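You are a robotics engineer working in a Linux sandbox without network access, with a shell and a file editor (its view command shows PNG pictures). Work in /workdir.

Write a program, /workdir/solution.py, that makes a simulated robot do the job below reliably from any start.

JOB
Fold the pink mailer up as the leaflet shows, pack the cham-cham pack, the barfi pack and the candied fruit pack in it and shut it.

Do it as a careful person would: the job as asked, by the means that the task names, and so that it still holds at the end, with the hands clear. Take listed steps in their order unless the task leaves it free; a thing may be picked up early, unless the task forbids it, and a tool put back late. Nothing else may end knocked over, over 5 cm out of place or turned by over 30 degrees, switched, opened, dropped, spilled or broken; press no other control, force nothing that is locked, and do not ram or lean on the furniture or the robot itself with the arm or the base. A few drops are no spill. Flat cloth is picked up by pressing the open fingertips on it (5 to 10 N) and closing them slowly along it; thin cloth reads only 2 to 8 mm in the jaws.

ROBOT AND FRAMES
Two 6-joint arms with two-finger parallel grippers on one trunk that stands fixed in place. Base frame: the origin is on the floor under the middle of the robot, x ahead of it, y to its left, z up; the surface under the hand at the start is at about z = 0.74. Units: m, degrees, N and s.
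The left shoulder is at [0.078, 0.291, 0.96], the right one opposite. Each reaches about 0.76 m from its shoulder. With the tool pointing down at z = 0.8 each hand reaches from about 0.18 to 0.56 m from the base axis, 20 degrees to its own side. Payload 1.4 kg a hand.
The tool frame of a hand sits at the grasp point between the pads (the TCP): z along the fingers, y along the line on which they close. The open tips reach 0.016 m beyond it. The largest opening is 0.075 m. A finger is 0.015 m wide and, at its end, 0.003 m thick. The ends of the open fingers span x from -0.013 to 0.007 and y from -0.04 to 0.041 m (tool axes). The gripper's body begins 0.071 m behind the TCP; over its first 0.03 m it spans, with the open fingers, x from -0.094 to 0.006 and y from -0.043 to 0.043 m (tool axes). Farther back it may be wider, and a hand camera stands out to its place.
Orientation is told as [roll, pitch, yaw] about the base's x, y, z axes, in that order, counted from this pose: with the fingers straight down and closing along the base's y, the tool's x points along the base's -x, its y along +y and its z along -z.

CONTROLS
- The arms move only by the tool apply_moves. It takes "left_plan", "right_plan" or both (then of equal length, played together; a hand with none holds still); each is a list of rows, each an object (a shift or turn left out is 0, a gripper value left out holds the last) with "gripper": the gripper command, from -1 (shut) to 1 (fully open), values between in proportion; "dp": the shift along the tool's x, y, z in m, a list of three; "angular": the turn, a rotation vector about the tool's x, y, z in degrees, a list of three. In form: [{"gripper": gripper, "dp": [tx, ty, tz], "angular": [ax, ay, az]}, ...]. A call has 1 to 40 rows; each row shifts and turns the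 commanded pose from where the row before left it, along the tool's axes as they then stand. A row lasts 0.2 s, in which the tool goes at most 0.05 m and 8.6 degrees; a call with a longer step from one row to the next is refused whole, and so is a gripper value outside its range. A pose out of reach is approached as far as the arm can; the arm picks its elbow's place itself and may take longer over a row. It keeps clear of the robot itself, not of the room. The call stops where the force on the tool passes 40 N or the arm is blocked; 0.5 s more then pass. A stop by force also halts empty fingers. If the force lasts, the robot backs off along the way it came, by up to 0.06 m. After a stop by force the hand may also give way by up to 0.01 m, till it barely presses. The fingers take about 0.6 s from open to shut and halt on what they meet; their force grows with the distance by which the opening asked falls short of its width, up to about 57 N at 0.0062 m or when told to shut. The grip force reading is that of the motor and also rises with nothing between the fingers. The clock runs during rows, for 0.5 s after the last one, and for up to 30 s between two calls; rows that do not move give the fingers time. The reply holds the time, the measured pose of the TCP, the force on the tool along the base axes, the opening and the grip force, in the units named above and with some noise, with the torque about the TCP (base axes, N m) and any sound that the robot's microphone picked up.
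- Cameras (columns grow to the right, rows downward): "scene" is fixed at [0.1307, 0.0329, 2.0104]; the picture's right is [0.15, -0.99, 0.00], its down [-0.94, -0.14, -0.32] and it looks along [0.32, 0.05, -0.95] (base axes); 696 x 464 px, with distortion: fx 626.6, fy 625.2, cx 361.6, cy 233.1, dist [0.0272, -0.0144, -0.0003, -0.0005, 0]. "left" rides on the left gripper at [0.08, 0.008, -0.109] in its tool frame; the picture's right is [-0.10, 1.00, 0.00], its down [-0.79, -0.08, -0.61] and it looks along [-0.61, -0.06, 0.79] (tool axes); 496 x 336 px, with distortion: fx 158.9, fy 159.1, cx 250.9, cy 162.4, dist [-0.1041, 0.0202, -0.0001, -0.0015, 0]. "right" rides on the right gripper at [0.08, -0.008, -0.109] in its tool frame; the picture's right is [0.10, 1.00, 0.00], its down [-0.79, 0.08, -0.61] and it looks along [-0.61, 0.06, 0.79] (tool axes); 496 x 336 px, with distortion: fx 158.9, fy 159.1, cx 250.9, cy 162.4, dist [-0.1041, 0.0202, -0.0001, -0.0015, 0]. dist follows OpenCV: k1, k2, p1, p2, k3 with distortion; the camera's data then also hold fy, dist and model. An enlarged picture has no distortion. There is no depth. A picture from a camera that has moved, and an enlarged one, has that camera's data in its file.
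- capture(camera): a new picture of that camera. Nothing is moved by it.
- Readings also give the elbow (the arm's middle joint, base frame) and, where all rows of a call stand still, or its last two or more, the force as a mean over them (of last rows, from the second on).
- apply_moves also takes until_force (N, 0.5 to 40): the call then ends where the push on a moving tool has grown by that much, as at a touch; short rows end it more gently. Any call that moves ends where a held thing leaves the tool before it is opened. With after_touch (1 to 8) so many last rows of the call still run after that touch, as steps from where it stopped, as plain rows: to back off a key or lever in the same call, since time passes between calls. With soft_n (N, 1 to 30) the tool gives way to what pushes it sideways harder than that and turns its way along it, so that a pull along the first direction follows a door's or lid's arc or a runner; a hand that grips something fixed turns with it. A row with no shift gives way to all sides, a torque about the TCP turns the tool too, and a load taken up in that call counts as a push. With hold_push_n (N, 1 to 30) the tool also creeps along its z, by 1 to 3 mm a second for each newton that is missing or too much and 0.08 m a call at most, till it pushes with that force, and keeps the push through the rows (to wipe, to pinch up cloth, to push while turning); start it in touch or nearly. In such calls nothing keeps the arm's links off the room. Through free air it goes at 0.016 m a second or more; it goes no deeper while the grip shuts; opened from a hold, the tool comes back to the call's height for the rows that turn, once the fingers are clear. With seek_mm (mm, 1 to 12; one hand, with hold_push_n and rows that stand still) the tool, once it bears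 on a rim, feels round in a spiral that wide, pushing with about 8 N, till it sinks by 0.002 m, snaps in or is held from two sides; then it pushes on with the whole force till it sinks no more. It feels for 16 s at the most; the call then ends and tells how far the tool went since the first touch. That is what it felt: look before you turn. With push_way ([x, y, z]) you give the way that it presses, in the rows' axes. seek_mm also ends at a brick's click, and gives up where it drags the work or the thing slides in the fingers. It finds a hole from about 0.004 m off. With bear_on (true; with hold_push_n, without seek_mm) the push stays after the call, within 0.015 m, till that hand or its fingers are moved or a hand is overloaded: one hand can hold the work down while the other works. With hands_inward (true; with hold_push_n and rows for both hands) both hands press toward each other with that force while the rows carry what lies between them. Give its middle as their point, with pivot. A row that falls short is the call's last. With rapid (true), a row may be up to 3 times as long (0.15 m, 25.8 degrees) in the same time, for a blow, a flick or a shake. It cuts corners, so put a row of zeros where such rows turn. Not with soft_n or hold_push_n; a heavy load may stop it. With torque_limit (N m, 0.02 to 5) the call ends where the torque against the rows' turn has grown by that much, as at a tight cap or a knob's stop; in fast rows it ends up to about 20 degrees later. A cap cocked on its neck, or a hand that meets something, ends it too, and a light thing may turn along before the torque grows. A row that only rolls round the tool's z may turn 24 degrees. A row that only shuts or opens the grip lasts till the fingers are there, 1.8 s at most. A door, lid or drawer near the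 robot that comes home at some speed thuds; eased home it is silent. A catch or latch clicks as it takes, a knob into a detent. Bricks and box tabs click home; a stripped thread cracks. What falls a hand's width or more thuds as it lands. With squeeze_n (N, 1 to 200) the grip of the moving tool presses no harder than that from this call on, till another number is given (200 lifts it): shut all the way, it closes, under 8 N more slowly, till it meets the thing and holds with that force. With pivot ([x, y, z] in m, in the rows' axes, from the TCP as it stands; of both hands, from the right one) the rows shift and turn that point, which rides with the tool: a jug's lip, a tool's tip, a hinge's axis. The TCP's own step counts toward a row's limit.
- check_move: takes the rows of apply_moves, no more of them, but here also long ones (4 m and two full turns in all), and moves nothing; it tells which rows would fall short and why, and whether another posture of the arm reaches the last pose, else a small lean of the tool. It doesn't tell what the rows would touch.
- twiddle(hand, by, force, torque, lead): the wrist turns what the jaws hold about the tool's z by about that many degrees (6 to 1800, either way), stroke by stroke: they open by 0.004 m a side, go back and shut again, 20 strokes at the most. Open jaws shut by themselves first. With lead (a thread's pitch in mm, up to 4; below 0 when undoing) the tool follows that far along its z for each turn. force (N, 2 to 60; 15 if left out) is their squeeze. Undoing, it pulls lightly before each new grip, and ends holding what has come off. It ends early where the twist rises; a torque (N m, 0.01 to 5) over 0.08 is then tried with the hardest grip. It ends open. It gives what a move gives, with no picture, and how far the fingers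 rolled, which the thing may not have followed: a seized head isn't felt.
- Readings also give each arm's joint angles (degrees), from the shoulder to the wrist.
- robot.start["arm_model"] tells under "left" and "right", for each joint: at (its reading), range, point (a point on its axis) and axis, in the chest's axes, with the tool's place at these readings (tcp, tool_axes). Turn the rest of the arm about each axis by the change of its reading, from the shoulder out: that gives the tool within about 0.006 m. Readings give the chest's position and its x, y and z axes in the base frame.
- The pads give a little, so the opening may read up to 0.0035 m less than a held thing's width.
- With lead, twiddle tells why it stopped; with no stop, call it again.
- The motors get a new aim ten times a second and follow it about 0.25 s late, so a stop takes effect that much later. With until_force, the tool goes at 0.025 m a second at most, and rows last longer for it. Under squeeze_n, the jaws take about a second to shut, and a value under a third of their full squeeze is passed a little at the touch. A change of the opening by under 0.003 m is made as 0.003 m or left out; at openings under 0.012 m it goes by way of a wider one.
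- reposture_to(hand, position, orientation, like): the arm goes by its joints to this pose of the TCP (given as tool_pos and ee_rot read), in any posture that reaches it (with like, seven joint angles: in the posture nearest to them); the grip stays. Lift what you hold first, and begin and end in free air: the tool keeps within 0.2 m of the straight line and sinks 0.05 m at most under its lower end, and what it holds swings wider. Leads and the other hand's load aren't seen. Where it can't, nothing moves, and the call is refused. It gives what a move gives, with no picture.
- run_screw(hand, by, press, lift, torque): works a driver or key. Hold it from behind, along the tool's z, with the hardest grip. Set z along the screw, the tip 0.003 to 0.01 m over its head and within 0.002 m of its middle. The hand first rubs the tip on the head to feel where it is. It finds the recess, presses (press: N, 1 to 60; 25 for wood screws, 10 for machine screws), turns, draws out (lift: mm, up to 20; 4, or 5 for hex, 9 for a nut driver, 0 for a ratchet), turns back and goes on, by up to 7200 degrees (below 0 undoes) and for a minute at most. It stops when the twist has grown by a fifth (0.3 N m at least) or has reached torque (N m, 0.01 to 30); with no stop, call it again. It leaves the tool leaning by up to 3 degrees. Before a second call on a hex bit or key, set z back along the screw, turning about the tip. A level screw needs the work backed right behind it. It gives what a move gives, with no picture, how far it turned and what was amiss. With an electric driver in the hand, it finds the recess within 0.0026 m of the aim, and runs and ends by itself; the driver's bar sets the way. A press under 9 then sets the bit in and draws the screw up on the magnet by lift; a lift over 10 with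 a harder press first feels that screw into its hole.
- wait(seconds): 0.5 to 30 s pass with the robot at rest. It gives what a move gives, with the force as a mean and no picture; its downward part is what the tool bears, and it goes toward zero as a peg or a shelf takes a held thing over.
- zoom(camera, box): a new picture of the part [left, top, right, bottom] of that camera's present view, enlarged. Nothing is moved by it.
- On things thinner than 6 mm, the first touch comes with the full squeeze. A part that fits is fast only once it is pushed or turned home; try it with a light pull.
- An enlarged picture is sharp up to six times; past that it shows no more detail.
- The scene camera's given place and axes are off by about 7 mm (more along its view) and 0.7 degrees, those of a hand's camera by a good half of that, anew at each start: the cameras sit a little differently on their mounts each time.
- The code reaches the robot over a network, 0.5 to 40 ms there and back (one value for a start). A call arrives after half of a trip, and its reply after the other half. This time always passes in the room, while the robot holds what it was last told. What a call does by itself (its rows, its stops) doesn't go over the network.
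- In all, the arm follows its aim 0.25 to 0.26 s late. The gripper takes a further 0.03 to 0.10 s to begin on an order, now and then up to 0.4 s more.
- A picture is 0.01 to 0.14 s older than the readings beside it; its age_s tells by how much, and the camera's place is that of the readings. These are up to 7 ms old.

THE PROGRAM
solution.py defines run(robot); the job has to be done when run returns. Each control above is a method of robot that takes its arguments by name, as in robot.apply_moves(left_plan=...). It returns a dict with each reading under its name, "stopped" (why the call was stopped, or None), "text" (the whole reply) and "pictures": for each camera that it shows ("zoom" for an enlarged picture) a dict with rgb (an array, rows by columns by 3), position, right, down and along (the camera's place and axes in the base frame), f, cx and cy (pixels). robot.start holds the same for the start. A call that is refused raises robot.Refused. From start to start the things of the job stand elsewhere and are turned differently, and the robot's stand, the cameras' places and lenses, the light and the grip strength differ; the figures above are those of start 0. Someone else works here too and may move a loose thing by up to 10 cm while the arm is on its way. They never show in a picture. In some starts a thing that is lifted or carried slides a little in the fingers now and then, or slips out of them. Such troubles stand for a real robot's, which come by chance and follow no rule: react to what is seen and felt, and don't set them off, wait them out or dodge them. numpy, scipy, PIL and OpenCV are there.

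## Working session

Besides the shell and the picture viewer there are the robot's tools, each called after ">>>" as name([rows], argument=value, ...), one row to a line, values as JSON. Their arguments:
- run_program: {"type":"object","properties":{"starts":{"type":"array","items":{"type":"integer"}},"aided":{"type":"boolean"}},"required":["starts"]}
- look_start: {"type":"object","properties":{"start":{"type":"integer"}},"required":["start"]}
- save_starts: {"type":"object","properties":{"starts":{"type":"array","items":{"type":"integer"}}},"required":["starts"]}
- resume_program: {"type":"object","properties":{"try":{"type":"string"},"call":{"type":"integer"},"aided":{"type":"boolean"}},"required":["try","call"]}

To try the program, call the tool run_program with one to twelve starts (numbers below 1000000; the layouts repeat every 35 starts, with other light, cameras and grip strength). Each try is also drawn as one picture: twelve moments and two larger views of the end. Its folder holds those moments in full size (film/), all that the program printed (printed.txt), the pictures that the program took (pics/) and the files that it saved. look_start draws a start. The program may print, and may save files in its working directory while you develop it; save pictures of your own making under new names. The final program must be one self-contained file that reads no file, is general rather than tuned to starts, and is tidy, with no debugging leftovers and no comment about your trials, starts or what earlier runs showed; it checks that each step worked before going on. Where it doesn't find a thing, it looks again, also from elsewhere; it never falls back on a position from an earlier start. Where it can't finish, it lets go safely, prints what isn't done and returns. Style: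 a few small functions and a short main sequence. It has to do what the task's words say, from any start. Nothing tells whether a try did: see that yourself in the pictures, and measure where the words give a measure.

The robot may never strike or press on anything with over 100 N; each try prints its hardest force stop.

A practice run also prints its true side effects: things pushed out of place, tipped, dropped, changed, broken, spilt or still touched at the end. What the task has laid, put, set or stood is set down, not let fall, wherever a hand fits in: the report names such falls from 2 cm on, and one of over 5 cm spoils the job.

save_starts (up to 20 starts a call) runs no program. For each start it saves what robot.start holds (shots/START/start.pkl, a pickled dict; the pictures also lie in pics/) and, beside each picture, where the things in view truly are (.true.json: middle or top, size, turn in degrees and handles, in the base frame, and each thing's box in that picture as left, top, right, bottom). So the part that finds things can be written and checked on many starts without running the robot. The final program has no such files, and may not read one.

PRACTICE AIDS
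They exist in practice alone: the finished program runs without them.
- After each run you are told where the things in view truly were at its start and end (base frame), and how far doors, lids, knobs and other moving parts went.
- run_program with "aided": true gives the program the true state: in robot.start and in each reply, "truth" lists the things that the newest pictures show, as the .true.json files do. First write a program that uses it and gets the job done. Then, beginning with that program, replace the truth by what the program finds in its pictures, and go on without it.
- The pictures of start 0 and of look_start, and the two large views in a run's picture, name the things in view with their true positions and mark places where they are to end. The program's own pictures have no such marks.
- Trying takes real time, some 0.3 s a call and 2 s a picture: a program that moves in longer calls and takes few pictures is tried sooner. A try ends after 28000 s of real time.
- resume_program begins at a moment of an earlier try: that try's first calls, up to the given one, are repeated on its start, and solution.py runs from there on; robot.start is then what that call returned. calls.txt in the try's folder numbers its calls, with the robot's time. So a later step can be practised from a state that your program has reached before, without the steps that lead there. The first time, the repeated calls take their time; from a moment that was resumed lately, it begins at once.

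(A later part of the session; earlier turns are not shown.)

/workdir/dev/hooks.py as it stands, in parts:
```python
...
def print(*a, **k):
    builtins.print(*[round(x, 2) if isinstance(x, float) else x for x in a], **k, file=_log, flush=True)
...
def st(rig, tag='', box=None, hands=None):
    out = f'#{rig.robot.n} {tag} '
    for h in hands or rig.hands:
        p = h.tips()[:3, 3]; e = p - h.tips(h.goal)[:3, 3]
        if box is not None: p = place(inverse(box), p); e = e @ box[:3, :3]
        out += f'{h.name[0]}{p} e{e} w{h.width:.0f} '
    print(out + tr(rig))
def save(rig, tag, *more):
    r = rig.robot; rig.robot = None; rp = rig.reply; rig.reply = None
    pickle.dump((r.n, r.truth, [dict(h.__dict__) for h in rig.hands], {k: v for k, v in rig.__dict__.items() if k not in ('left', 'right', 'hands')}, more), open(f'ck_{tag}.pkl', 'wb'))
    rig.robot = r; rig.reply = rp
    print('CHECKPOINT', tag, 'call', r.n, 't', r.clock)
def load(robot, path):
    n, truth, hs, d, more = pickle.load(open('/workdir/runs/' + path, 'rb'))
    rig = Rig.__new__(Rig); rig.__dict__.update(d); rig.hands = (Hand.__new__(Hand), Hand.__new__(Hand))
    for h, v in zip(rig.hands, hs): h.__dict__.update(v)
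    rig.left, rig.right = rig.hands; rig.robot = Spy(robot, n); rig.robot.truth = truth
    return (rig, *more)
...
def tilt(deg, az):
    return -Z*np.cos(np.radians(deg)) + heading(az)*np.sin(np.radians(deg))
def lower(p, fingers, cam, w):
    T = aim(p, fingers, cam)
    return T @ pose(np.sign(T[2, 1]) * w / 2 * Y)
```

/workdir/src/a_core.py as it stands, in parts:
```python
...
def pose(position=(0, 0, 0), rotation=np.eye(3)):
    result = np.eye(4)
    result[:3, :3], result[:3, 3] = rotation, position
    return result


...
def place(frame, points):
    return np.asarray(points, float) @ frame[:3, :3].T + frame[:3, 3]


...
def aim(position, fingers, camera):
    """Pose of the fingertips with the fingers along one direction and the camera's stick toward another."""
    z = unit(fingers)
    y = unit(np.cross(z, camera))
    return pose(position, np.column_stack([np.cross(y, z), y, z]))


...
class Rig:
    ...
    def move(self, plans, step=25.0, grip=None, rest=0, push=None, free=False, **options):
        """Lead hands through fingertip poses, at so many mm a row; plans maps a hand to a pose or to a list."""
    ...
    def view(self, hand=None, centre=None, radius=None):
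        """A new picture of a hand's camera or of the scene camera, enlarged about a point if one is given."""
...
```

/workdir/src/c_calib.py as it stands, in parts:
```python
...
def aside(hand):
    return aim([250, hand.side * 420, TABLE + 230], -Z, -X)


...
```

```bash
cd /workdir; cat src/b_model.py src/c_calib.py dev/hooks.py dev/e5.py; cat tools/build.sh tools/last.sh tools/mm.py
```

```text
# ---------------------------------------------------------------- the mailer

def panels():
    """Name -> (parent, a point of the crease, its axis, outline) in the flat blank, parents first."""
    def both(half):
        return half + [(-u, v) for u, v in half[::-1]]

    ear = [(85, 55), (130, 55), (133.5, 59), (133.5, 92.3), (109, 106.7), (85, 107.4)]
    result = {
        "floor": (None, (0, 0), X, both([(88.3, -51.5), (88.3, 51.5)])),
        "front": ("floor", (0, -51.5), -X, both([(4, -99.6), (8.8, -103.5), (10.5, -109.3), (86, -109.3), (86, -51.5)])),
        "back": ("floor", (0, 51.5), X, both([(86, 51.5), (86, 110)])),
        "lid": ("back", (0, 109.5), X, both([(78, 110), (78, 209.5)])),
        "flap": ("lid", (0, 209), X, both([(73, 209.5), (73, 242), (70.3, 252), (63, 259.6), (53, 262.3)])),
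    }
    for s in (1, -1):
        def side(outline):
            return [(s * u, v) for u, v in outline[::s]]

        result.update({
            ("front ear", s): ("front", (s * 85, 0), -s * Y, side([(u, -v) for u, v in ear[::-1]])),
            ("back ear", s): ("back", (s * 85, 0), -s * Y, side(ear)),
            ("wing", s): ("lid", (s * 76.7, 0), -s * Y, side(
                [(78, 112.7), (93, 118), (106.5, 130), (126.5, 155.7), (126.5, 186.3), (78, 203.3)])),
            ("outer", s): ("floor", (s * 88.3, 0), -s * Y, side([(88.3, -53), (147, -53), (147, 53), (88.3, 53)])),
            ("top", s): (("outer", s), (s * 146.4, 0), -s * Y, side([(147, -49.2), (153.2, -49), (153.2, 49), (147, 49.2)])),
            ("inner", s): (("top", s), (s * 153.2, 0), -s * Y, side([(153.2, -49), (210.6, -46.3), (210.6, 46.3), (153.2, 49)])),
        })
    return {name: (parent, np.array([*point, CARD / 2]), axis, np.array(outline, float))
            for name, (parent, point, axis, outline) in result.items()}


PANELS = panels()


def inside(outline, points):
    """Which of the points lie in the polygon."""
    (ax, ay), (bx, by) = outline.T, np.roll(outline, -1, 0).T
    x, y = points[..., 0, None], points[..., 1, None]
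    crossing = ((ay > y) != (by > y)) & (x < ax + (y - ay) * (bx - ax) / (by - ay + 1e-9))
    return crossing.sum(-1) % 2 == 1


def on_blank(points):
    return np.any([inside(outline, points) for *_, outline in PANELS.values()], 0)


def rim(outline, spacing):
    """Points along a polygon's sides, clear of the corners, with their outward normals."""
    points, normals = [], []
    for a, b in zip(outline, np.roll(outline, -1, 0)):
        length = np.linalg.norm(b - a)
        if length > 6:
            along = (b - a) / length
            for t in np.linspace(2.5, length - 2.5, int(length / spacing) + 1):
                points.append([*(a + t * along), 0])
                normals.append([along[1], -along[0], 0])
    return np.array(points), np.array(normals)


def blank_rim():
    points, normals = (np.vstack(part) for part in zip(*(rim(p[3], 5) for p in PANELS.values())))
    free = ~on_blank(points + 4 * normals) & ~on_blank(points + 1.5 * normals)
    return points[free] + CARD * Z, normals[free]


BLANK_RIM = blank_rim()


def on_table(x, y, angle):
    return pose([x, y, TABLE], rot(angle * Z))


def angle_of(frame):
    return np.degrees(np.arctan2(frame[1, 0], frame[0, 0]))


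# ---------------------------------------------------------------- finding the flat blank, calibration

def table_grid(cell, x=(100, 900), y=(-650, 650), height=CARD):
    xs, ys = np.meshgrid(np.arange(*x, cell), np.arange(*y, cell))
    return np.dstack([xs, ys, np.full(xs.shape, TABLE + height)])


def search_blank(views):
    """Coarse pose of the flat blank and the share of it that is seen pink."""
    grid = table_grid(5)
    pink, wood = np.zeros((2, *grid.shape[:2]), bool)
    for view in views:
        colours = np.nan_to_num(view.sample(view.project(grid)))
        pink |= (pinkness(colours) > 0.06) & (colours.mean(-1) > 55) & (colours[..., 0] > colours[..., 1] + 8)
        wood |= (colours[..., 0] - colours[..., 2] > 15) & (pinkness(colours) < 0.02)
    evidence = np.where(pink, 1, np.where(wood, -1, -0.1)).astype(np.float32)
    local = table_grid(5, (-300, 301), (-300, 301))[..., :2]
    flat = on_blank(local).astype(np.float32)
    area = flat.sum()
    flat = flat * 1.5 - 0.5 * cv2.dilate(flat, np.ones((7, 7)))
    best = (-np.inf, None)
    for angle in range(0, 360, 3):
        template = cv2.warpAffine(flat, cv2.getRotationMatrix2D((60, 60), -angle, 1), flat.shape)
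        score = cv2.filter2D(evidence, -1, template, borderType=cv2.BORDER_CONSTANT)
        cell = np.unravel_index(score.argmax(), score.shape)
        best = max(best, (score[cell] / area, on_table(*grid[cell][:2], angle)), key=lambda b: b[0])
    return best[1], best[0]


def across(view, points, normals, frame=None):
    """Pixels of edge points and the outward unit normals of the edges in the picture."""
    pixels = view.project(points, frame)
    along = unit(view.project(points + np.cross(Z, normals), frame) - pixels)
    return pixels, np.stack([-along[:, 1], along[:, 0]], 1)


def pink_edges(view, pixels, normals, reach):
    """Where pink ends along each normal, and whether it does."""
    steps = np.arange(-reach - 3, reach + 3.1, 0.5)
    colours = np.nan_to_num(view.sample(pixels[:, None] + steps[:, None] * normals[:, None]))
    level, pink = magenta(colours), pinkness(colours)
    valid = (pink[:, :-12] > 0.06) & (pink[:, 12:] < 0.04) & (colours[:, 12:].mean(-1) > 50)
    drop = (level[:, 4:-8] - level[:, 8:-4]) * np.exp(-0.3 * (steps[6:-6] / reach) ** 2)
    rows, peak = np.arange(len(pixels)), np.clip((drop * valid).argmax(1), 1, drop.shape[1] - 2)
    a, b, c = (drop[rows, peak + k] for k in (-1, 0, 1))
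    shift = steps[6:-6][peak] + np.clip(0.25 * (a - c) / np.minimum(a + c - 2 * b, -1e-6), -0.5, 0.5)
    return pixels + shift[:, None] * normals, valid[rows, peak] & (b > 5)


def locate_camera(view, blank, reaches=(22, 16, 12, 8, 5, 3, 3)):
    """Pose of a camera that makes the flat blank's outline fit its picture, or None."""
    points, normals = place(blank, BLANK_RIM[0]), BLANK_RIM[1] @ blank[:3, :3].T
    six = np.zeros(6)
    for reach in reaches:
        pixels, ways = across(view, points, normals, view.frame @ nudge(six))
        found, good = pink_edges(view, pixels, ways, reach)
        if good.sum() < 70:
            return None

        def misfit(six):
            offsets = view.project(points[good], view.frame @ nudge(six)) - found[good]
            return np.r_[(offsets * ways[good]).sum(1), six[:3] / 50, six[3:] / 10]

        fit = least_squares(misfit, six, loss="cauchy", f_scale=reach / 6, x_scale=[5, 5, 5, 1, 1, 1])
        six = fit.x
    return view.frame @ nudge(six) if np.median(np.abs(fit.fun)) < 0.5 else None


def fit_arms(rig, sightings, blank):
    """Joint offsets, bases and camera mounts that explain where the hand cameras saw the blank."""
    given = [(hand.offsets, hand.base, hand.mount) for hand in rig.hands]
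    spread = np.r_[[30, 30, 5], np.tile([1, 1, 1, 2, 3, 4, 3, 3, 2, .3, .3, .01, 4, 4, 4, .4, .4, .4], 2)]

    def adopt(values):
        for hand, (offsets, base, mount), own in zip(rig.hands, given, values[3:].reshape(2, 18)):
            hand.offsets, hand.mount = offsets + own[:6], mount @ nudge(own[12:])
            hand.base = pose(own[6:9]) @ turn_about(hand.points[0], own[9:12]) @ base
        return blank @ pose([*values[:2], 0], rot(values[2] * Z))

    def misfit(values):
        moved, errors = adopt(values), [values / spread]
        for hand, q, seen in sightings:
            error = inverse(hand.tips(q)) @ moved @ seen @ inverse(hand.mount)
            errors += [error[:3, 3] / 0.7, rot_vector(error) / 0.2]
        return np.concatenate(errors)

    fit = least_squares(misfit, np.zeros(len(spread)), loss="soft_l1", f_scale=1.5, x_scale=spread, ftol=1e-4)
    return adopt(fit.x), np.median(np.abs(fit.fun[len(spread):]))


def viewpoints(hand, blank):
    """Varied poses from which a hand's camera sees the blank, all on the hand's own side."""
    centre, result = place(blank, [0, 50, 0]), []
    for forward, sideways, height, roll, pitch, yaw in [
            (20, 130, 150, 10, 0, 0), (-40, 120, 110, 40, -10, 50), (40, 130, 100, 35, -25, -40),
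            (-50, 160, 170, 5, 10, -70), (-60, 100, 120, 15, -30, -15), (10, 135, 90, 0, -15, 75),
            (60, 170, 140, 45, 5, 10), (0, 130, 100, 20, 12, 35)]:
        s = hand.side
        position = [np.clip(centre[0] + forward, 300, 500), np.clip(centre[1], -80, 80) + s * sideways, TABLE + height]
        target = pose(position, rot(-s * roll * X) @ rot(pitch * Y) @ rot(-s * yaw * Z) @ aim(Z, -Z, -X)[:3, :3])
        while hand.joints_for(target, hand.goal)[1] > 1 or hand.joints_for(target, hand.goal)[0][2] < 25:
            target = blend(target, ready(hand), 0.15)
        result.append(target)
    return result


def ready(hand):
    return aim([330, hand.side * 230, TABLE + 170], -Z, -X)


def aside(hand):
    return aim([250, hand.side * 420, TABLE + 230], -Z, -X)


def calibrate(rig):
    """Find the flat blank and use it to calibrate both arms and all cameras; returns its pose."""
    rig.move({hand: aside(hand) for hand in rig.hands}, step=40, free=True)
    for _ in range(3):
        blank, score = search_blank([rig.view()])
        before = locate_camera(rig.view(None, place(blank, [0, 60, 0]), 270), blank)
        sightings = []
        for left, right in zip(*(viewpoints(hand, blank) for hand in rig.hands)):
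            rig.move({rig.left: left, rig.right: right}, step=35, rest=1, free=True)
            for hand in rig.hands:
                seen = locate_camera(rig.view(hand), blank)
                if seen is not None:
                    sightings.append((hand, hand.q, inverse(blank) @ seen))
        rig.move({hand: aside(hand) for hand in rig.hands}, step=40, free=True)
        after = locate_camera(rig.view(None, place(blank, [0, 60, 0]), 270), blank)
        moved, misfit = fit_arms(rig, sightings, blank)
        print("calib", score, len(sightings), misfit, gap(before, after))
        rig.scene = moved @ inverse(blank) @ after
        return moved


# ---- dev hooks
import pickle, json, time, os, builtins, traceback
np.set_printoptions(precision=1, suppress=True, linewidth=200)
_log = open('log.txt', 'w') if 'NOLOG' not in globals() else None
def print(*a, **k):
    builtins.print(*[round(x, 2) if isinstance(x, float) else x for x in a], **k, file=_log, flush=True)
SHORT = {'front wall': 'F', 'back wall': 'B', 'lid': 'L', 'tuck flap': 'T'}
for _s in ('left', 'right'):
    for _n, _k in (('front ear', 'fe'), ('back ear', 'be'), ('lid wing', 'w'), ('outer wall', 'o'), ('wall top', 't'), ('inner wall', 'i')):
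        SHORT[f'{_s} {_n}'] = _s[0] + _k
class Spy:
    """counts calls, keeps truth"""
    def __init__(s, robot, n=0):
        s._r = robot; s.start = robot.start; s.Refused = robot.Refused; s.n = n; s.truth = {}; s.fresh = {}; s.clock = 0; s.note(robot.start)
    def note(s, r):
        s.fresh = {t['name'].replace('pink mailer ', ''): t for t in r.get('truth') or []}; s.truth.update(s.fresh)
        s.clock = r.get('clock', s.clock)
        if r.get('stopped'): print('  STOP', s.n, r['stopped'][:160])
        for line in r.get('text', '').split('\n'):
            if any(w in line.lower() for w in ('sound', 'click', 'thud', 'short', 'heard')): print('  TEXT', s.n, line[:200])
    def __getattr__(s, name):
        if name.startswith('_'): raise AttributeError(name)
        def f(**k):
            s.n += 1
            r = getattr(s._r, name)(**k); s.note(r); return r
        return f
def tr(rig):
    f = rig.robot.fresh; m = f.get('pink mailer')
    return (f"[{m['centre'][0]*1000:.0f} {m['centre'][1]*1000:.0f} {m['centre'][2]*1000:.0f} y{m['yaw']:.0f} t{m['tilt']}] " if m else '') + ' '.join(f"{SHORT[n]}{t['now']:.0f}" for n, t in f.items() if n in SHORT)
def st(rig, tag='', box=None, hands=None):
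    out = f'#{rig.robot.n} {tag} '
    for h in hands or rig.hands:
        p = h.tips()[:3, 3]; e = p - h.tips(h.goal)[:3, 3]
        if box is not None: p = place(inverse(box), p); e = e @ box[:3, :3]
        out += f'{h.name[0]}{p} e{e} w{h.width:.0f} '
    print(out + tr(rig))
def save(rig, tag, *more):
    r = rig.robot; rig.robot = None; rp = rig.reply; rig.reply = None
    pickle.dump((r.n, r.truth, [dict(h.__dict__) for h in rig.hands], {k: v for k, v in rig.__dict__.items() if k not in ('left', 'right', 'hands')}, more), open(f'ck_{tag}.pkl', 'wb'))
    rig.robot = r; rig.reply = rp
    print('CHECKPOINT', tag, 'call', r.n, 't', r.clock)
def load(robot, path):
    n, truth, hs, d, more = pickle.load(open('/workdir/runs/' + path, 'rb'))
    rig = Rig.__new__(Rig); rig.__dict__.update(d); rig.hands = (Hand.__new__(Hand), Hand.__new__(Hand))
    for h, v in zip(rig.hands, hs): h.__dict__.update(v)
    rig.left, rig.right = rig.hands; rig.robot = Spy(robot, n); rig.robot.truth = truth
    return (rig, *more)
def run(robot):
    t0 = time.time()
    try: exp(robot)
    except Exception: print(traceback.format_exc())
    print('real', time.time() - t0, 'cpu', time.process_time())
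def tilt(deg, az):
    return -Z*np.cos(np.radians(deg)) + heading(az)*np.sin(np.radians(deg))
def lower(p, fingers, cam, w):
    T = aim(p, fingers, cam)
    return T @ pose(np.sign(T[2, 1]) * w / 2 * Y)
def exp(robot):
    rig,B=load(robot,'008_start34/ck_cal.pkl'); L,R=rig.hands
    hold=lambda z: B@aim([-40,0,z],tilt(15,0),-Y)
    w=30
    f=lambda u,z,v=25,t=40: B@lower([u,v,z],tilt(t,180),-Y,w)
    rig.move({L:hold(40),R:f(225,50)},grip={L:0,R:w},free=True); st(rig,'up',B)
    rig.move({L:hold(3),R:f(222,0)},step=8,push={L:-15*Z,R:-6*Z}); rig.view(R); st(rig,'down',B)
    for u,z in((214,0),(208,0),(203,0),(198,0),(198,8),(198,14),(196,20),(190,25),(180,20)):
        rig.move({R:f(u,z)},step=3,push={R:-6*Z*(z==0)}); st(rig,f'{u} {z}',B,[R])
        if z in(14,): rig.view(R,place(B,[200,0,10]),60)
    rig.view(None,place(B,[120,0,30]),130)
#!/bin/bash
# build.sh <exp file>: dev build
cd /workdir; cat src/*.py dev/hooks.py $1 > solution.py; python3 -m py_compile solution.py
#!/bin/bash
# last.sh [cols width first]: log of the last run and a montage of its pictures
cd /workdir; R=$(ls -d runs/* | tail -1); echo $R; cat $R/log.txt
[ -n "$1" ] && python3 tools/mm.py view/a.jpg $1 $2 $(ls $R/pics/*.png | grep -v '/000_' | tail -n ${3:-12})
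exit 0
import sys,cv2,numpy as np
# usage: mm.py out cols width files...
out,cols,w=sys.argv[1],int(sys.argv[2]),int(sys.argv[3])
ims=[]
for f in sys.argv[4:]:
    im=cv2.imread(f); h=int(im.shape[0]*w/im.shape[1]); im=cv2.resize(im,(w,h),interpolation=cv2.INTER_AREA if w<im.shape[1] else cv2.INTER_CUBIC)
    cv2.putText(im,f.split('/')[-1][:-4],(4,16),0,0.55,(0,255,255),1,cv2.LINE_AA); ims.append(im)
H=max(i.shape[0] for i in ims)
ims=[np.pad(i,((0,H-i.shape[0]),(0,0),(0,0))) for i in ims]
while len(ims)%cols: ims.append(ims[0]*0)
cv2.imwrite(out,np.vstack([np.hstack(ims[i:i+cols]) for i in range(0,len(ims),cols)]),[cv2.IMWRITE_JPEG_QUALITY,88])
```

```bash
cd /workdir; tools/last.sh 2 700 4; ls runs/011_start34 runs/011_start34/*; ls start0/pics
```

```text
runs/011_start34
#30 up l[-39.1   1.   40. ] e[ 0.9  1.  -0. ] w0 r[212.4  24.1  60.1] e[-1.1 -0.9  0.5] w30 [412 -18 741 y-97 t0] ri-0 lo-0 B-0 rt-0 F0 lbe0 lfe-0 lt-0 ro-0 rbe0 li-0
#32 down l[-37.9  -0.4   4.2] e[ 2.1 -0.4  1.2] w0 r[207.4  25.   12.3] e[-3.1 -0.   2.6] w30 [412 -18 741 y-97 t0] ri-0 rt-0 lo0 F0 B-0 lbe0 lfe0 ro0 lt-0 rbe0 li-0
#33 214 0 r[202.4  26.3  12.8] e[-0.2  1.3  3.1] w30 [412 -18 741 y-97 t0] ri-0 rt-0 lo0 F0 B-0 ro0 lbe0 lfe0 lt-0 rbe0 li-0
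#34 208 0 r[200.   27.5  12.5] e[3.5 2.6 2.9] w30 [412 -18 741 y-97 t0] ri-0 rt-0 lo0 F0 B-0 ro0 lbe0 lfe0 lt-0 rbe0 li-0
#35 203 0 r[196.5  28.6  12.6] e[5.  3.6 3. ] w30 [413 -17 741 y-97 t0] ri-0 rt-0 lo0 F0 B0 ro0 lbe0 lfe0 lt-0 rbe0 li-0
#36 198 0 r[194.8  29.3  12.5] e[8.3 4.4 2.8] w30 [413 -17 741 y-97 t0] ri0 rt0 lo0 B0 F0 ro0 lbe0 lfe0 lt-0 rbe0 li-0
#37 198 8 r[194.6  26.2  14. ] e[ 8.1  1.2 -3.6] w30 [413 -16 741 y-97 t0] ri0 rt0 lo0 B0 F0 ro0 lbe0 lfe0 lt-0 rbe0 li-0
#38 198 14 r[188.6  23.2  20.9] e[ 2.1 -1.7 -2.7] w30 [413 -16 741 y-97 t0] ri0 rt1 lo0 ro1 B0 F0 lbe0 lfe0 lt-0 rbe0 li-0
#40 196 20 r[186.3  23.8  26.6] e[ 1.8 -1.2 -3. ] w30 [413 -16 741 y-97 t0] ri0 rt1 lo0 ro1 B0 F0 lbe0 lfe0 lt-0 rbe0 li-0
#41 190 25 r[179.9  25.8  34.2] e[ 1.4  0.8 -0.5] w30 [413 -17 741 y-97 t0] ri0 rt1 lo0 ro1 B0 F0 lbe0 lfe0 rbe0 lt-0 li-0
#42 180 20 r[170.9  24.6  28.5] e[ 2.4 -0.4 -1.1] w30 [413 -17 741 y-97 t0] ri0 rt1 lo0 ro1 B0 F0 rbe0 lbe0 lfe0 lt-0 rfe0
real 24.49 cpu 0.67
runs/011_start34/calls.txt
runs/011_start34/film.png
runs/011_start34/log.txt
runs/011_start34/printed.txt
runs/011_start34/solution.py

runs/011_start34:
calls.txt
film
film.png
log.txt
pics
printed.txt
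solution.py

runs/011_start34/film:
00_30s.png
01_30s.png
02_36s.png
03_36s.png
04_36s.png
05_36s.png
06_42s.png
07_42s.png
08_42s.png
09_42s.png
10_46s.png
11_46s.png

runs/011_start34/pics:
036_zoom.json
036_zoom.png
040_right.json
040_right.png
048_zoom.json
048_zoom.png
052_zoom.json
052_zoom.png
000_left.json
000_left.png
000_right.json
000_right.png
000_scene.json
000_scene.png
```

View /workdir/view/a.jpg

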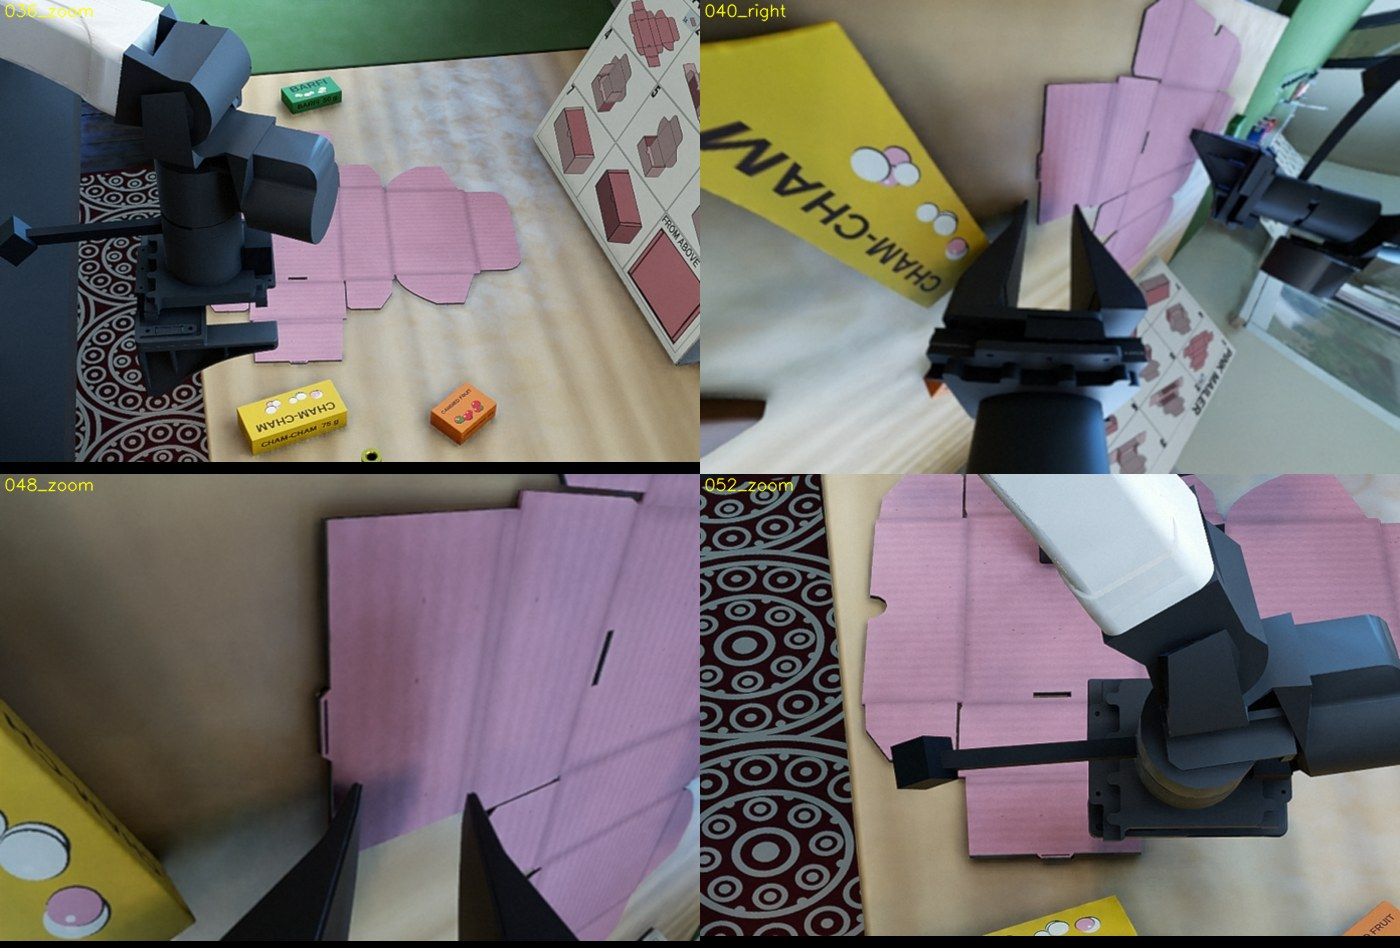

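View /workdir/start0/pics/000_scene.png

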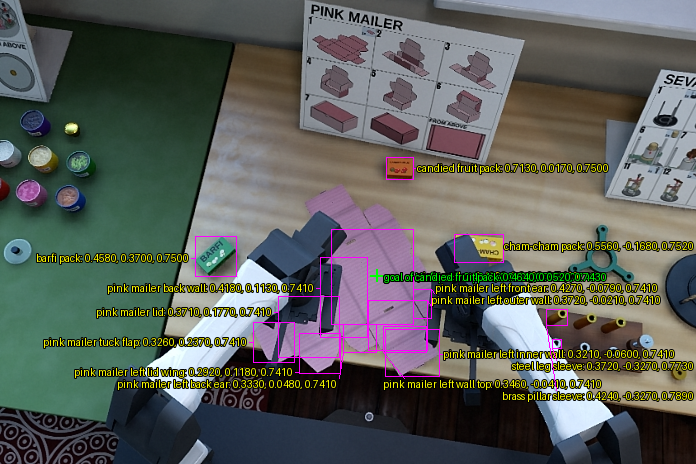

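```bash
cd /workdir; cat > dev/e6.py <<'E'
def exp(robot):
    rig,B=load(robot,'008_start34/ck_cal.pkl'); L,R=rig.hands
    hold=lambda z: B@aim([-40,0,z],tilt(15,0),-Y)
    w=40
    f=lambda u,z,t,v=25: B@lower([u,v,z],tilt(t,180),-Y,w)
    rig.move({L:hold(40),R:f(222,40,12)},grip={L:0,R:w},free=True); st(rig,'up',B)
    rig.move({L:hold(3)},step=8,push={L:-35*Z})
    for t,lag in((12,12),(25,12)):
        rig.move({R:[f(224,25,t),f(222,2,t)]},step=8,push={R:-3*Z}); st(rig,f'down {t}',B)
        rig.move({R:f(211,2,t)},step=3,push={R:-3*Z+B[:3,:3]@[-lag,0,0]}); st(rig,f'in',B,[R])
        rig.view(R,place(B,[205,25,5]),40)
        for a in (2,4,7,12,20,30,45):
            u,z=88.3+122.5*np.cos(np.radians(a)),2+122.5*np.sin(np.radians(a))
            rig.move({R:f(u,z,t)},step=3,push={R:B[:3,:3]@[-lag,0,0]}); st(rig,f'{a}',B,[R])
            ang=sum(rig.robot.truth[k]['now'] for k in('right outer wall','right wall top','right inner wall'))
            if a==7: rig.view(R,place(B,[205,25,15]),40)
            if a>=12 and ang<6: break
        rig.view(R)
        rig.move({R:f(224,z+10,t)},step=8); st(rig,'off',B,[R])
        if ang>6: break
E
tools/build.sh dev/e6.py
```

```text
(no output)
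```

>>> resume_program(try="008_start34", call=29, aided=true)

```text
start 34: the program ran to its end; ended at 57 s after 24 calls; force stops 0; side effects: sweet box is still touched; picture: runs/012_start34/film.png
truly, at the start (base frame, m): pink mailer middle [0.412, -0.018, 0.741], turned -97.0 degrees; cham-cham pack middle [0.368, -0.308, 0.752], turned -166.0 degrees; pink mailer inside top [0.416, -0.018, 0.743], turned -97.0 degrees; barfi pack middle [0.47, 0.261, 0.75], turned 16.0 degrees; candied fruit pack middle [0.538, -0.327, 0.75], turned 36.0 degrees; pink mailer left front ear middle [0.347, 0.099, 0.741], turned to -0.0 degrees (shut 90.0, open 0.0); pink mailer front wall middle [0.333, -0.007, 0.741], turned to 0.0 degrees (shut 90.0, open 0.0); pink mailer left outer wall middle [0.427, 0.099, 0.741], turned to -0.0 degrees (shut 90.0, open 0.0); pink mailer left wall top middle [0.431, 0.131, 0.741], turned to -0.0 degrees (shut 90.0, open 0.0); pink mailer left inner wall middle [0.435, 0.162, 0.741], turned to -0.0 degrees (shut 90.0, open 0.0); pink mailer right front ear middle [0.321, -0.114, 0.741], turned to -0.0 degrees (shut 90.0, open 0.0); pink mailer left back ear middle [0.504, 0.079, 0.741], turned to 0.0 degrees (shut 90.0, open 0.0); pink mailer right inner wall middle [0.39, -0.197, 0.741], turned to -0.0 degrees (shut 90.0, open 0.0); pink mailer right wall top middle [0.394, -0.166, 0.741], turned to -0.0 degrees (shut 90.0, open 0.0); pink mailer right outer wall middle [0.398, -0.134, 0.741], turned to -0.0 degrees (shut 90.0, open 0.0); pink mailer back wall middle [0.492, -0.028, 0.741], turned to -0.0 degrees (shut 90.0, open 0.0)
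truly, at the end (base frame, m): pink mailer middle [0.413, -0.018, 0.741], turned -97.0 degrees; cham-cham pack middle [0.368, -0.308, 0.752], turned -166.0 degrees; pink mailer inside top [0.417, -0.018, 0.743], turned -97.0 degrees; barfi pack middle [0.47, 0.261, 0.75], turned 16.0 degrees; candied fruit pack middle [0.538, -0.327, 0.75], turned 36.0 degrees; pink mailer left outer wall middle [0.427, 0.099, 0.742], turned to 0.0 degrees (shut 90.0, open 0.0); pink mailer right inner wall middle [0.39, -0.198, 0.742], turned to 0.5 degrees (shut 90.0, open 0.0); pink mailer back wall middle [0.493, -0.028, 0.741], turned to 0.0 degrees (shut 90.0, open 0.0); pink mailer front wall middle [0.333, -0.008, 0.742], turned to 0.0 degrees (shut 90.0, open 0.0); pink mailer right wall top middle [0.394, -0.167, 0.742], turned to 0.3 degrees (shut 90.0, open 0.0); pink mailer left back ear middle [0.505, 0.079, 0.742], turned to 0.0 degrees (shut 90.0, open 0.0); pink mailer left front ear middle [0.348, 0.099, 0.742], turned to 0.0 degrees (shut 90.0, open 0.0); pink mailer left wall top middle [0.431, 0.131, 0.742], turned to -0.0 degrees (shut 90.0, open 0.0); pink mailer right outer wall middle [0.398, -0.134, 0.742], turned to 0.0 degrees (shut 90.0, open 0.0); pink mailer right back ear middle [0.478, -0.134, 0.742], turned to 0.0 degrees (shut 90.0, open 0.0); pink mailer left inner wall middle [0.435, 0.162, 0.742], turned to -0.0 degrees (shut 90.0, open 0.0)
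truly, parts that move: pink mailer left front ear turns from 90 (shut) to 0 (open) degrees: -0 at the start, -0 to -0 on the way, 0 at the end; pink mailer front wall turns from 90 (shut) to 0 (open) degrees: 0 at the start, 0 to 0 on the way, 0 at the end; pink mailer left outer wall turns from 90 (shut) to 0 (open) degrees: -0 at the start, -0 to -0 on the way, 0 at the end; pink mailer left wall top turns from 90 (shut) to 0 (open) degrees: -0 at the start, -0 to -0 on the way, -0 at the end; pink mailer left inner wall turns from 90 (shut) to 0 (open) degrees: -0 at the start, -0 to -0 on the way, -0 at the end; pink mailer right front ear turns from 90 (shut) to 0 (open) degrees: -0 at the start, -0 to -0 on the way, 0 at the end; pink mailer left back ear turns from 90 (shut) to 0 (open) degrees: 0 at the start, 0 to 0 on the way, 0 at the end; pink mailer right inner wall turns from 90 (shut) to 0 (open) degrees: -0 at the start, -0 to 4.3 on the way, 0.5 at the end
```

```bash
cd /workdir; tools/last.sh 3 500 6
```

```text
runs/012_start34
#30 up l[-39.5   0.7  39.8] e[ 0.6  0.7 -0.2] w0 r[200.   23.7  44.7] e[-2.4 -1.3  0.6] w40 [412 -18 741 y-97 t0] ri-0 rt-0 lo-0 B-0 F0 ro-0 lbe0 lfe-0 lt-0 rbe0 li-0
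#32 down 12 l[-37.4   0.9   2.9] e[ 2.6  0.9 -0.1] w0 r[199.6  24.4   5.4] e[-2.8 -0.6 -0.8] w40 [413 -18 741 y-97 t0] ri-0 rt-0 lo0 ro0 B0 F0 lbe0 lfe0 lt-0 rbe0 li-0
#33 in r[188.3  25.3   5. ] e[-3.1  0.3 -1.2] w40 [413 -18 741 y-97 t0] ri-0 rt-0 lo0 ro0 B0 F0 rbe0 lbe0 lfe0 lt-0 rfe0
#35 2 r[188.6  25.7   8. ] e[-2.6  0.7 -2.4] w40 [413 -18 741 y-97 t0] ri-0 rt-0 lo0 ro1 B0 F0 rbe0 lbe0 lfe0 lt-0 rfe0
#36 4 r[188.3  26.1  12.9] e[-2.6  1.1 -1.8] w40 [413 -18 741 y-97 t0] ri1 rt1 lo0 ro2 B0 F0 lbe0 rbe0 lfe0 lt-0 rfe0
#37 7 r[187.7  26.   19. ] e[-2.6  1.1 -2.1] w40 [413 -18 741 y-97 t0] ri2 rt2 lo0 ro4 B0 F0 lbe0 rbe0 lfe0 lt-0 rfe0
#39 12 r[185.8  25.9  30.2] e[-2.8  0.9 -1.5] w40 [413 -18 741 y-97 t0] ri4 rt5 lo0 ro7 B0 F0 lbe0 lfe0 rbe0 lt-0 li-0
#40 20 r[173.   28.3  48.6] e[-10.8   3.3   0.5] w40 [413 -18 741 y-97 t0] ri0 rt-0 lo0 ro0 B-0 F0 lbe0 lfe0 rbe0 lt-0 li-0
#42 off r[203.4  27.1  58.9] e[-1.   2.1  0.8] w40 [413 -18 741 y-97 t0] lo0 ri0 B-0 F0 rt-0 lbe0 lfe0 lt-0 ro0 rbe0 li-0
#43 down 25 l[-37.3   1.1   3. ] e[ 2.7  1.1 -0. ] w0 r[202.5  24.1  10. ] e[-1.4 -0.9 -0.4] w40 [413 -18 741 y-97 t0] ri0 rt-0 lo0 B-0 F0 ro0 lbe0 lfe0 lt-0 rbe0 li-0
#44 in r[189.8  26.3   9.5] e[-3.1  1.3 -1. ] w40 [413 -18 741 y-97 t0] ri0 rt-0 lo0 ro0 B0 F0 lbe0 lfe0 rbe0 lt-0 li-0
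#46 2 r[189.7  26.5  11.5] e[-2.9  1.5 -3.2] w40 [413 -18 741 y-97 t0] ri0 rt-0 lo0 ro0 B0 F0 lbe0 lfe0 rbe0 lt-0 li-0
#47 4 r[189.5  26.9  16.5] e[-2.8  2.  -2.5] w40 [413 -18 741 y-97 t0] ri1 rt1 lo0 ro2 B0 F0 lbe0 lfe0 rbe0 lt-0 li-0
#48 7 r[189.4  27.2  22.1] e[-2.3  2.2 -3.3] w40 [413 -18 741 y-97 t0] ri2 rt2 lo0 ro4 B0 F0 lbe0 lfe0 rbe0 lt-0 li-0
#50 12 r[187.2  27.   33.5] e[-2.8  2.  -2.5] w40 [413 -18 741 y-97 t0] ri4 rt5 lo0 ro6 B0 F0 lbe0 lfe0 lt-0 rbe0 li-0
#51 20 r[175.5  28.1  50.7] e[-9.7  3.1 -1.6] w40 [413 -18 741 y-97 t0] ri0 rt0 lo0 B0 ro0 F0 lbe0 lfe0 lt-0 rbe0 li-0
#53 off r[204.8  27.6  62.7] e[-1.   2.6  0.4] w40 [413 -18 741 y-97 t0] lo0 ri0 B0 F0 rt0 lbe0 lfe0 lt-0 ro0 rbe0 li-0
real 43.6 cpu 0.89
```

```bash
cd /workdir
cat > dev/e7.py <<'E'
def exp(robot):
    rig,B=load(robot,'008_start34/ck_cal.pkl'); L,R=rig.hands
    hold=lambda z,v=0,u=-40: B@aim([u,v,z],tilt(15,0),-Y)
    rig.move({L:hold(40,20,0)},grip={L:60},free=True); st(rig,'up',B)
    h=lambda z,v: B@aim([0,v,z],-Z,-Y)
    rig.move({L:[h(30,20),h(3,20)]},step=8,push={L:-20*Z}); st(rig,'down',B,[L])
    for v in (10,0,-10,-20):
        rig.move({L:h(3,v)},step=5,push={L:-20*Z}); st(rig,f'{v}',B,[L])
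    rig.move({L:h(60,-20)},step=10); st(rig,'off',B,[L])
    rig.move({L:aside(L)},step=40,free=True)
    rig.view()
    save(rig,'drag',B)
E
tools/build.sh dev/e7.py
```

```text
(no output)
```

>>> resume_program(try="008_start34", call=29, aided=true)

```text
start 34: the program ran to its end; ended at 46 s after 9 calls; force stops 0; side effects: none; picture: runs/013_start34/film.png
truly, at the start (base frame, m): pink mailer middle [0.412, -0.018, 0.741], turned -97.0 degrees; cham-cham pack middle [0.368, -0.308, 0.752], turned -166.0 degrees; pink mailer inside top [0.416, -0.018, 0.743], turned -97.0 degrees; barfi pack middle [0.47, 0.261, 0.75], turned 16.0 degrees; candied fruit pack middle [0.538, -0.327, 0.75], turned 36.0 degrees; pink mailer left front ear middle [0.347, 0.099, 0.741], turned to -0.0 degrees (shut 90.0, open 0.0); pink mailer front wall middle [0.333, -0.007, 0.741], turned to 0.0 degrees (shut 90.0, open 0.0); pink mailer left outer wall middle [0.427, 0.099, 0.741], turned to -0.0 degrees (shut 90.0, open 0.0); pink mailer left wall top middle [0.431, 0.131, 0.741], turned to -0.0 degrees (shut 90.0, open 0.0); pink mailer left inner wall middle [0.435, 0.162, 0.741], turned to -0.0 degrees (shut 90.0, open 0.0); pink mailer right front ear middle [0.321, -0.114, 0.741], turned to -0.0 degrees (shut 90.0, open 0.0); pink mailer left back ear middle [0.504, 0.079, 0.741], turned to 0.0 degrees (shut 90.0, open 0.0); pink mailer right inner wall middle [0.39, -0.197, 0.741], turned to -0.0 degrees (shut 90.0, open 0.0); pink mailer right wall top middle [0.394, -0.166, 0.741], turned to -0.0 degrees (shut 90.0, open 0.0); pink mailer right outer wall middle [0.398, -0.134, 0.741], turned to -0.0 degrees (shut 90.0, open 0.0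); pink mailer back wall middle [0.492, -0.028, 0.741], turned to -0.0 degrees (shut 90.0, open 0.0)
truly, at the end (base frame, m): pink mailer middle [0.402, -0.018, 0.742], turned -97.0 degrees; cham-cham pack middle [0.368, -0.308, 0.752], turned -166.0 degrees; pink mailer inside top [0.406, -0.018, 0.743], turned -97.0 degrees; barfi pack middle [0.47, 0.261, 0.75], turned 16.0 degrees; candied fruit pack middle [0.538, -0.327, 0.75], turned 36.0 degrees; steel leg sleeve middle [0.372, -0.427, 0.773], turned -90.0 degrees; steel leg sleeve middle [0.372, -0.482, 0.773], turned -90.0 degrees; brass pillar sleeve middle [0.424, -0.427, 0.789], turned -90.0 degrees; brass pillar sleeve middle [0.424, -0.482, 0.789], turned -90.0 degrees; steel leg sleeve middle [0.372, -0.537, 0.773], turned -90.0 degrees; brass pillar sleeve middle [0.424, -0.537, 0.789], turned -90.0 degrees; peg board middle [0.398, -0.507, 0.754], turned -90.0 degrees; press spindle middle [0.398, -0.592, 0.786], turned 90.0 degrees; pink mailer right inner wall middle [0.38, -0.198, 0.742], turned to -0.0 degrees (shut 90.0, open 0.0); pink mailer right wall top middle [0.384, -0.167, 0.742], turned to -0.0 degrees (shut 90.0, open 0.0); pink mailer right front ear middle [0.311, -0.115, 0.742], turned to 0.0 degrees (shut 90.0, open 0.0)
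truly, parts that move: pink mailer left front ear turns from 90 (shut) to 0 (open) degrees: -0 at the start, -0 to -0 on the way, 0 at the end; pink mailer front wall turns from 90 (shut) to 0 (open) degrees: 0 at the start, 0 to 0 on the way, 0 at the end; pink mailer left outer wall turns from 90 (shut) to 0 (open) degrees: -0 at the start, -0 to -0 on the way, 0 at the end; pink mailer left wall top turns from 90 (shut) to 0 (open) degrees: -0 at the start, -0 to -0 on the way, -0 at the end; pink mailer left inner wall turns from 90 (shut) to 0 (open) degrees: -0 at the start, -0 to -0 on the way, -0 at the end; pink mailer right front ear turns from 90 (shut) to 0 (open) degrees: -0 at the start, -0 to -0 on the way, 0 at the end; pink mailer left back ear turns from 90 (shut) to 0 (open) degrees: 0 at the start, 0 to 0 on the way, 0 at the end; pink mailer right inner wall turns from 90 (shut) to 0 (open) degrees: -0 at the start, -0 to -0 on the way, -0 at the end
```

```bash
cd /workdir; tools/last.sh 1 700 1
```

```text
runs/013_start34
#30 up l[ 2.4 21.  40.7] e[2.4 1.  0.7] w60 r[ 417.9 -111.5  229.8] e[ 1.2 -1.5  0.9] w75 [412 -18 741 y-97 t0] B-0 F0 lo-0 lbe0 ro-0 rbe0 L-0 lfe-0 lt-0 rfe-0 rt-0
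#31 down l[ 2.3 20.1  4.6] e[2.3 0.1 1.6] w60 [412 -18 741 y-97 t0] B0 F0 ro0 lo0 rbe0 lbe0 L-0 rfe0 lfe0 rt-0 lt-0
#32 10 l[ 3.2 20.1  6.2] e[ 3.2 10.1  3.2] w60 [412 -18 741 y-97 t0] B0 F0 ro0 lo0 rbe0 lbe0 L-0 rfe0 lfe0 rt-0 lt-0
#33 0 l[ 3.1 18.8  6.1] e[ 3.1 18.8  3.1] w60 [412 -18 741 y-97 t0] B0 F0 ro0 lo0 rbe0 lbe0 L-0 rfe-0 lfe0 rt-0 lt-0
#34 -10 l[ 4.4 14.2  6.2] e[ 4.4 24.2  3.2] w60 [409 -18 741 y-97 t0] B0 F0 ro0 lo0 rbe0 lbe0 L-0 rfe0 lfe0 rt-0 lt-0
#35 -20 l[5.9 6.1 6.4] e[ 5.9 26.1  3.4] w60 [402 -18 741 y-97 t0] B0 F0 ro0 lo0 rbe0 lbe0 rfe0 L-0 lfe0 rt-0 lt-0
#36 off l[ -1.8 -16.5  59.5] e[-1.8  3.5 -0.5] w60 [402 -18 742 y-97 t0] F0 B-0 lo0 ro0 lfe0 rfe0 lbe0 rbe0 lt-0 rt-0 L0
CHECKPOINT drag call 38 t 45.5
real 16.69 cpu 0.67
```

View /workdir/view/a.jpg

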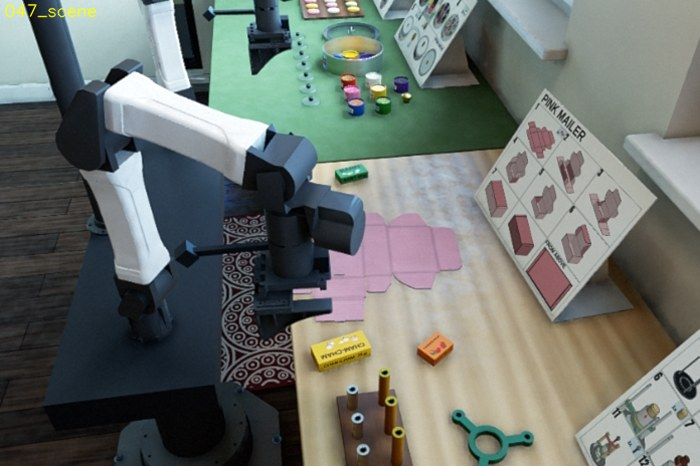

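```bash
cd /workdir
cat > dev/e8.py <<'E'
def exp(robot):
    rig,B=load(robot,'013_start34/ck_drag.pkl'); L,R=rig.hands
    B=pose([-10,0,0])@B
    hold=lambda z: B@aim([-55,20,z],tilt(30,0),-Y)
    w=0
    def f(ang,r,t,off=0,u=62):
        a=np.radians(ang); d=np.array([0,-np.cos(a),np.sin(a)]); n=np.array([0,np.sin(a),np.cos(a)])
        return B@aim(np.array([u,-51.5,1.5])+r*d-n*off,tilt(t,90),X)
    rig.move({L:hold(40),R:f(0,72,35,-40)},grip={L:0,R:w},free=True); st(rig,'up',B)
    rig.move({L:hold(3)},step=8,push={L:-25*Z})
    rig.move({R:[f(0,72,35,14),f(0,52,35,14)]},step=6); st(rig,'under',B); rig.view(R)
    for a,r,t,off in((15,50,35,10),(30,48,35,8),(45,45,35,5),(60,45,25,4),(45,45,35,5),(20,45,35,8),(60,45,25,4),(75,45,15,3),(90,45,0,3),(70,45,10,3),(50,45,30,4),(30,45,35,4),(70,45,10,3),(90,45,0,3),(105,45,-15,3),(120,45,-30,3),(100,45,-10,3),(80,45,10,3),(60,45,20,3),(40,45,30,4)):
        rig.move({R:f(a,r,t,off)},step=6); st(rig,f'{a}',B,[R]); print('   F',rig.reply['right_ft_force'])
        if a in(120,): rig.view(R)
    for k in range(2):
        rig.robot.wait(seconds=10); st(rig,'wait',B,[R])
    rig.view(L)
E
tools/build.sh dev/e8.py
```

```text
(no output)
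```

>>> resume_program(try="013_start34", call=38, aided=true)

```text
start 34: the program ran to its end; ended at 99 s after 28 calls; force stops 0; side effects: sweet box is still touched; picture: runs/014_start34/film.png
truly, at the start (base frame, m): pink mailer middle [0.412, -0.018, 0.741], turned -97.0 degrees; cham-cham pack middle [0.368, -0.308, 0.752], turned -166.0 degrees; pink mailer inside top [0.416, -0.018, 0.743], turned -97.0 degrees; barfi pack middle [0.47, 0.261, 0.75], turned 16.0 degrees; candied fruit pack middle [0.538, -0.327, 0.75], turned 36.0 degrees; pink mailer left front ear middle [0.347, 0.099, 0.741], turned to -0.0 degrees (shut 90.0, open 0.0); pink mailer front wall middle [0.333, -0.007, 0.741], turned to 0.0 degrees (shut 90.0, open 0.0); pink mailer left outer wall middle [0.427, 0.099, 0.741], turned to -0.0 degrees (shut 90.0, open 0.0); pink mailer left wall top middle [0.431, 0.131, 0.741], turned to -0.0 degrees (shut 90.0, open 0.0); pink mailer left inner wall middle [0.435, 0.162, 0.741], turned to -0.0 degrees (shut 90.0, open 0.0); pink mailer right front ear middle [0.321, -0.114, 0.741], turned to -0.0 degrees (shut 90.0, open 0.0); pink mailer left back ear middle [0.504, 0.079, 0.741], turned to 0.0 degrees (shut 90.0, open 0.0); pink mailer right inner wall middle [0.39, -0.197, 0.741], turned to -0.0 degrees (shut 90.0, open 0.0); pink mailer right wall top middle [0.394, -0.166, 0.741], turned to -0.0 degrees (shut 90.0, open 0.0); pink mailer right outer wall middle [0.398, -0.134, 0.741], turned to -0.0 degrees (shut 90.0, open 0.0); pink mailer back wall middle [0.492, -0.028, 0.741], turned to -0.0 degrees (shut 90.0, open 0.0)
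truly, at the end (base frame, m): pink mailer middle [0.404, -0.024, 0.741], turned -96.0 degrees; cham-cham pack middle [0.368, -0.308, 0.752], turned -166.0 degrees; pink mailer inside top [0.408, -0.024, 0.743], turned -96.0 degrees; barfi pack middle [0.47, 0.261, 0.75], turned 16.0 degrees; candied fruit pack middle [0.538, -0.327, 0.75], turned 36.0 degrees; pink mailer left outer wall middle [0.417, 0.093, 0.742], turned to 0.0 degrees (shut 90.0, open 0.0); pink mailer right front ear middle [0.313, -0.122, 0.742], turned to 0.0 degrees (shut 90.0, open 0.0); pink mailer front wall middle [0.324, -0.015, 0.742], turned to 0.0 degrees (shut 90.0, open 0.0); pink mailer left back ear middle [0.494, 0.074, 0.742], turned to 0.0 degrees (shut 90.0, open 0.0); pink mailer back wall middle [0.484, -0.033, 0.741], turned to 0.0 degrees (shut 90.0, open 0.0); pink mailer left wall top middle [0.42, 0.125, 0.742], turned to -0.0 degrees (shut 90.0, open 0.0); pink mailer left front ear middle [0.337, 0.091, 0.742], turned to 0.0 degrees (shut 90.0, open 0.0); pink mailer left inner wall middle [0.424, 0.156, 0.742], turned to -0.0 degrees (shut 90.0, open 0.0); pink mailer right outer wall middle [0.391, -0.141, 0.742], turned to 0.0 degrees (shut 90.0, open 0.0); pink mailer right wall top middle [0.387, -0.173, 0.742], turned to -0.0 degrees (shut 90.0, open 0.0); pink mailer left lid wing middle [0.573, 0.056, 0.742], turned to 0.0 degrees (shut 90.0, open 0.0)
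truly, parts that move: pink mailer left front ear turns from 90 (shut) to 0 (open) degrees: -0 at the start, -0 to -0 on the way, 0 at the end; pink mailer front wall turns from 90 (shut) to 0 (open) degrees: 0 at the start, 0 to 0 on the way, 0 at the end; pink mailer left outer wall turns from 90 (shut) to 0 (open) degrees: -0 at the start, -0 to -0 on the way, 0 at the end; pink mailer left wall top turns from 90 (shut) to 0 (open) degrees: -0 at the start, -0 to -0 on the way, -0 at the end; pink mailer left inner wall turns from 90 (shut) to 0 (open) degrees: -0 at the start, -0 to -0 on the way, -0 at the end; pink mailer right front ear turns from 90 (shut) to 0 (open) degrees: -0 at the start, -0 to -0 on the way, 0 at the end; pink mailer left back ear turns from 90 (shut) to 0 (open) degrees: 0 at the start, 0 to 0 on the way, 0 at the end; pink mailer right inner wall turns from 90 (shut) to 0 (open) degrees: -0 at the start, -0 to -0 on the way, -0 at the end
```

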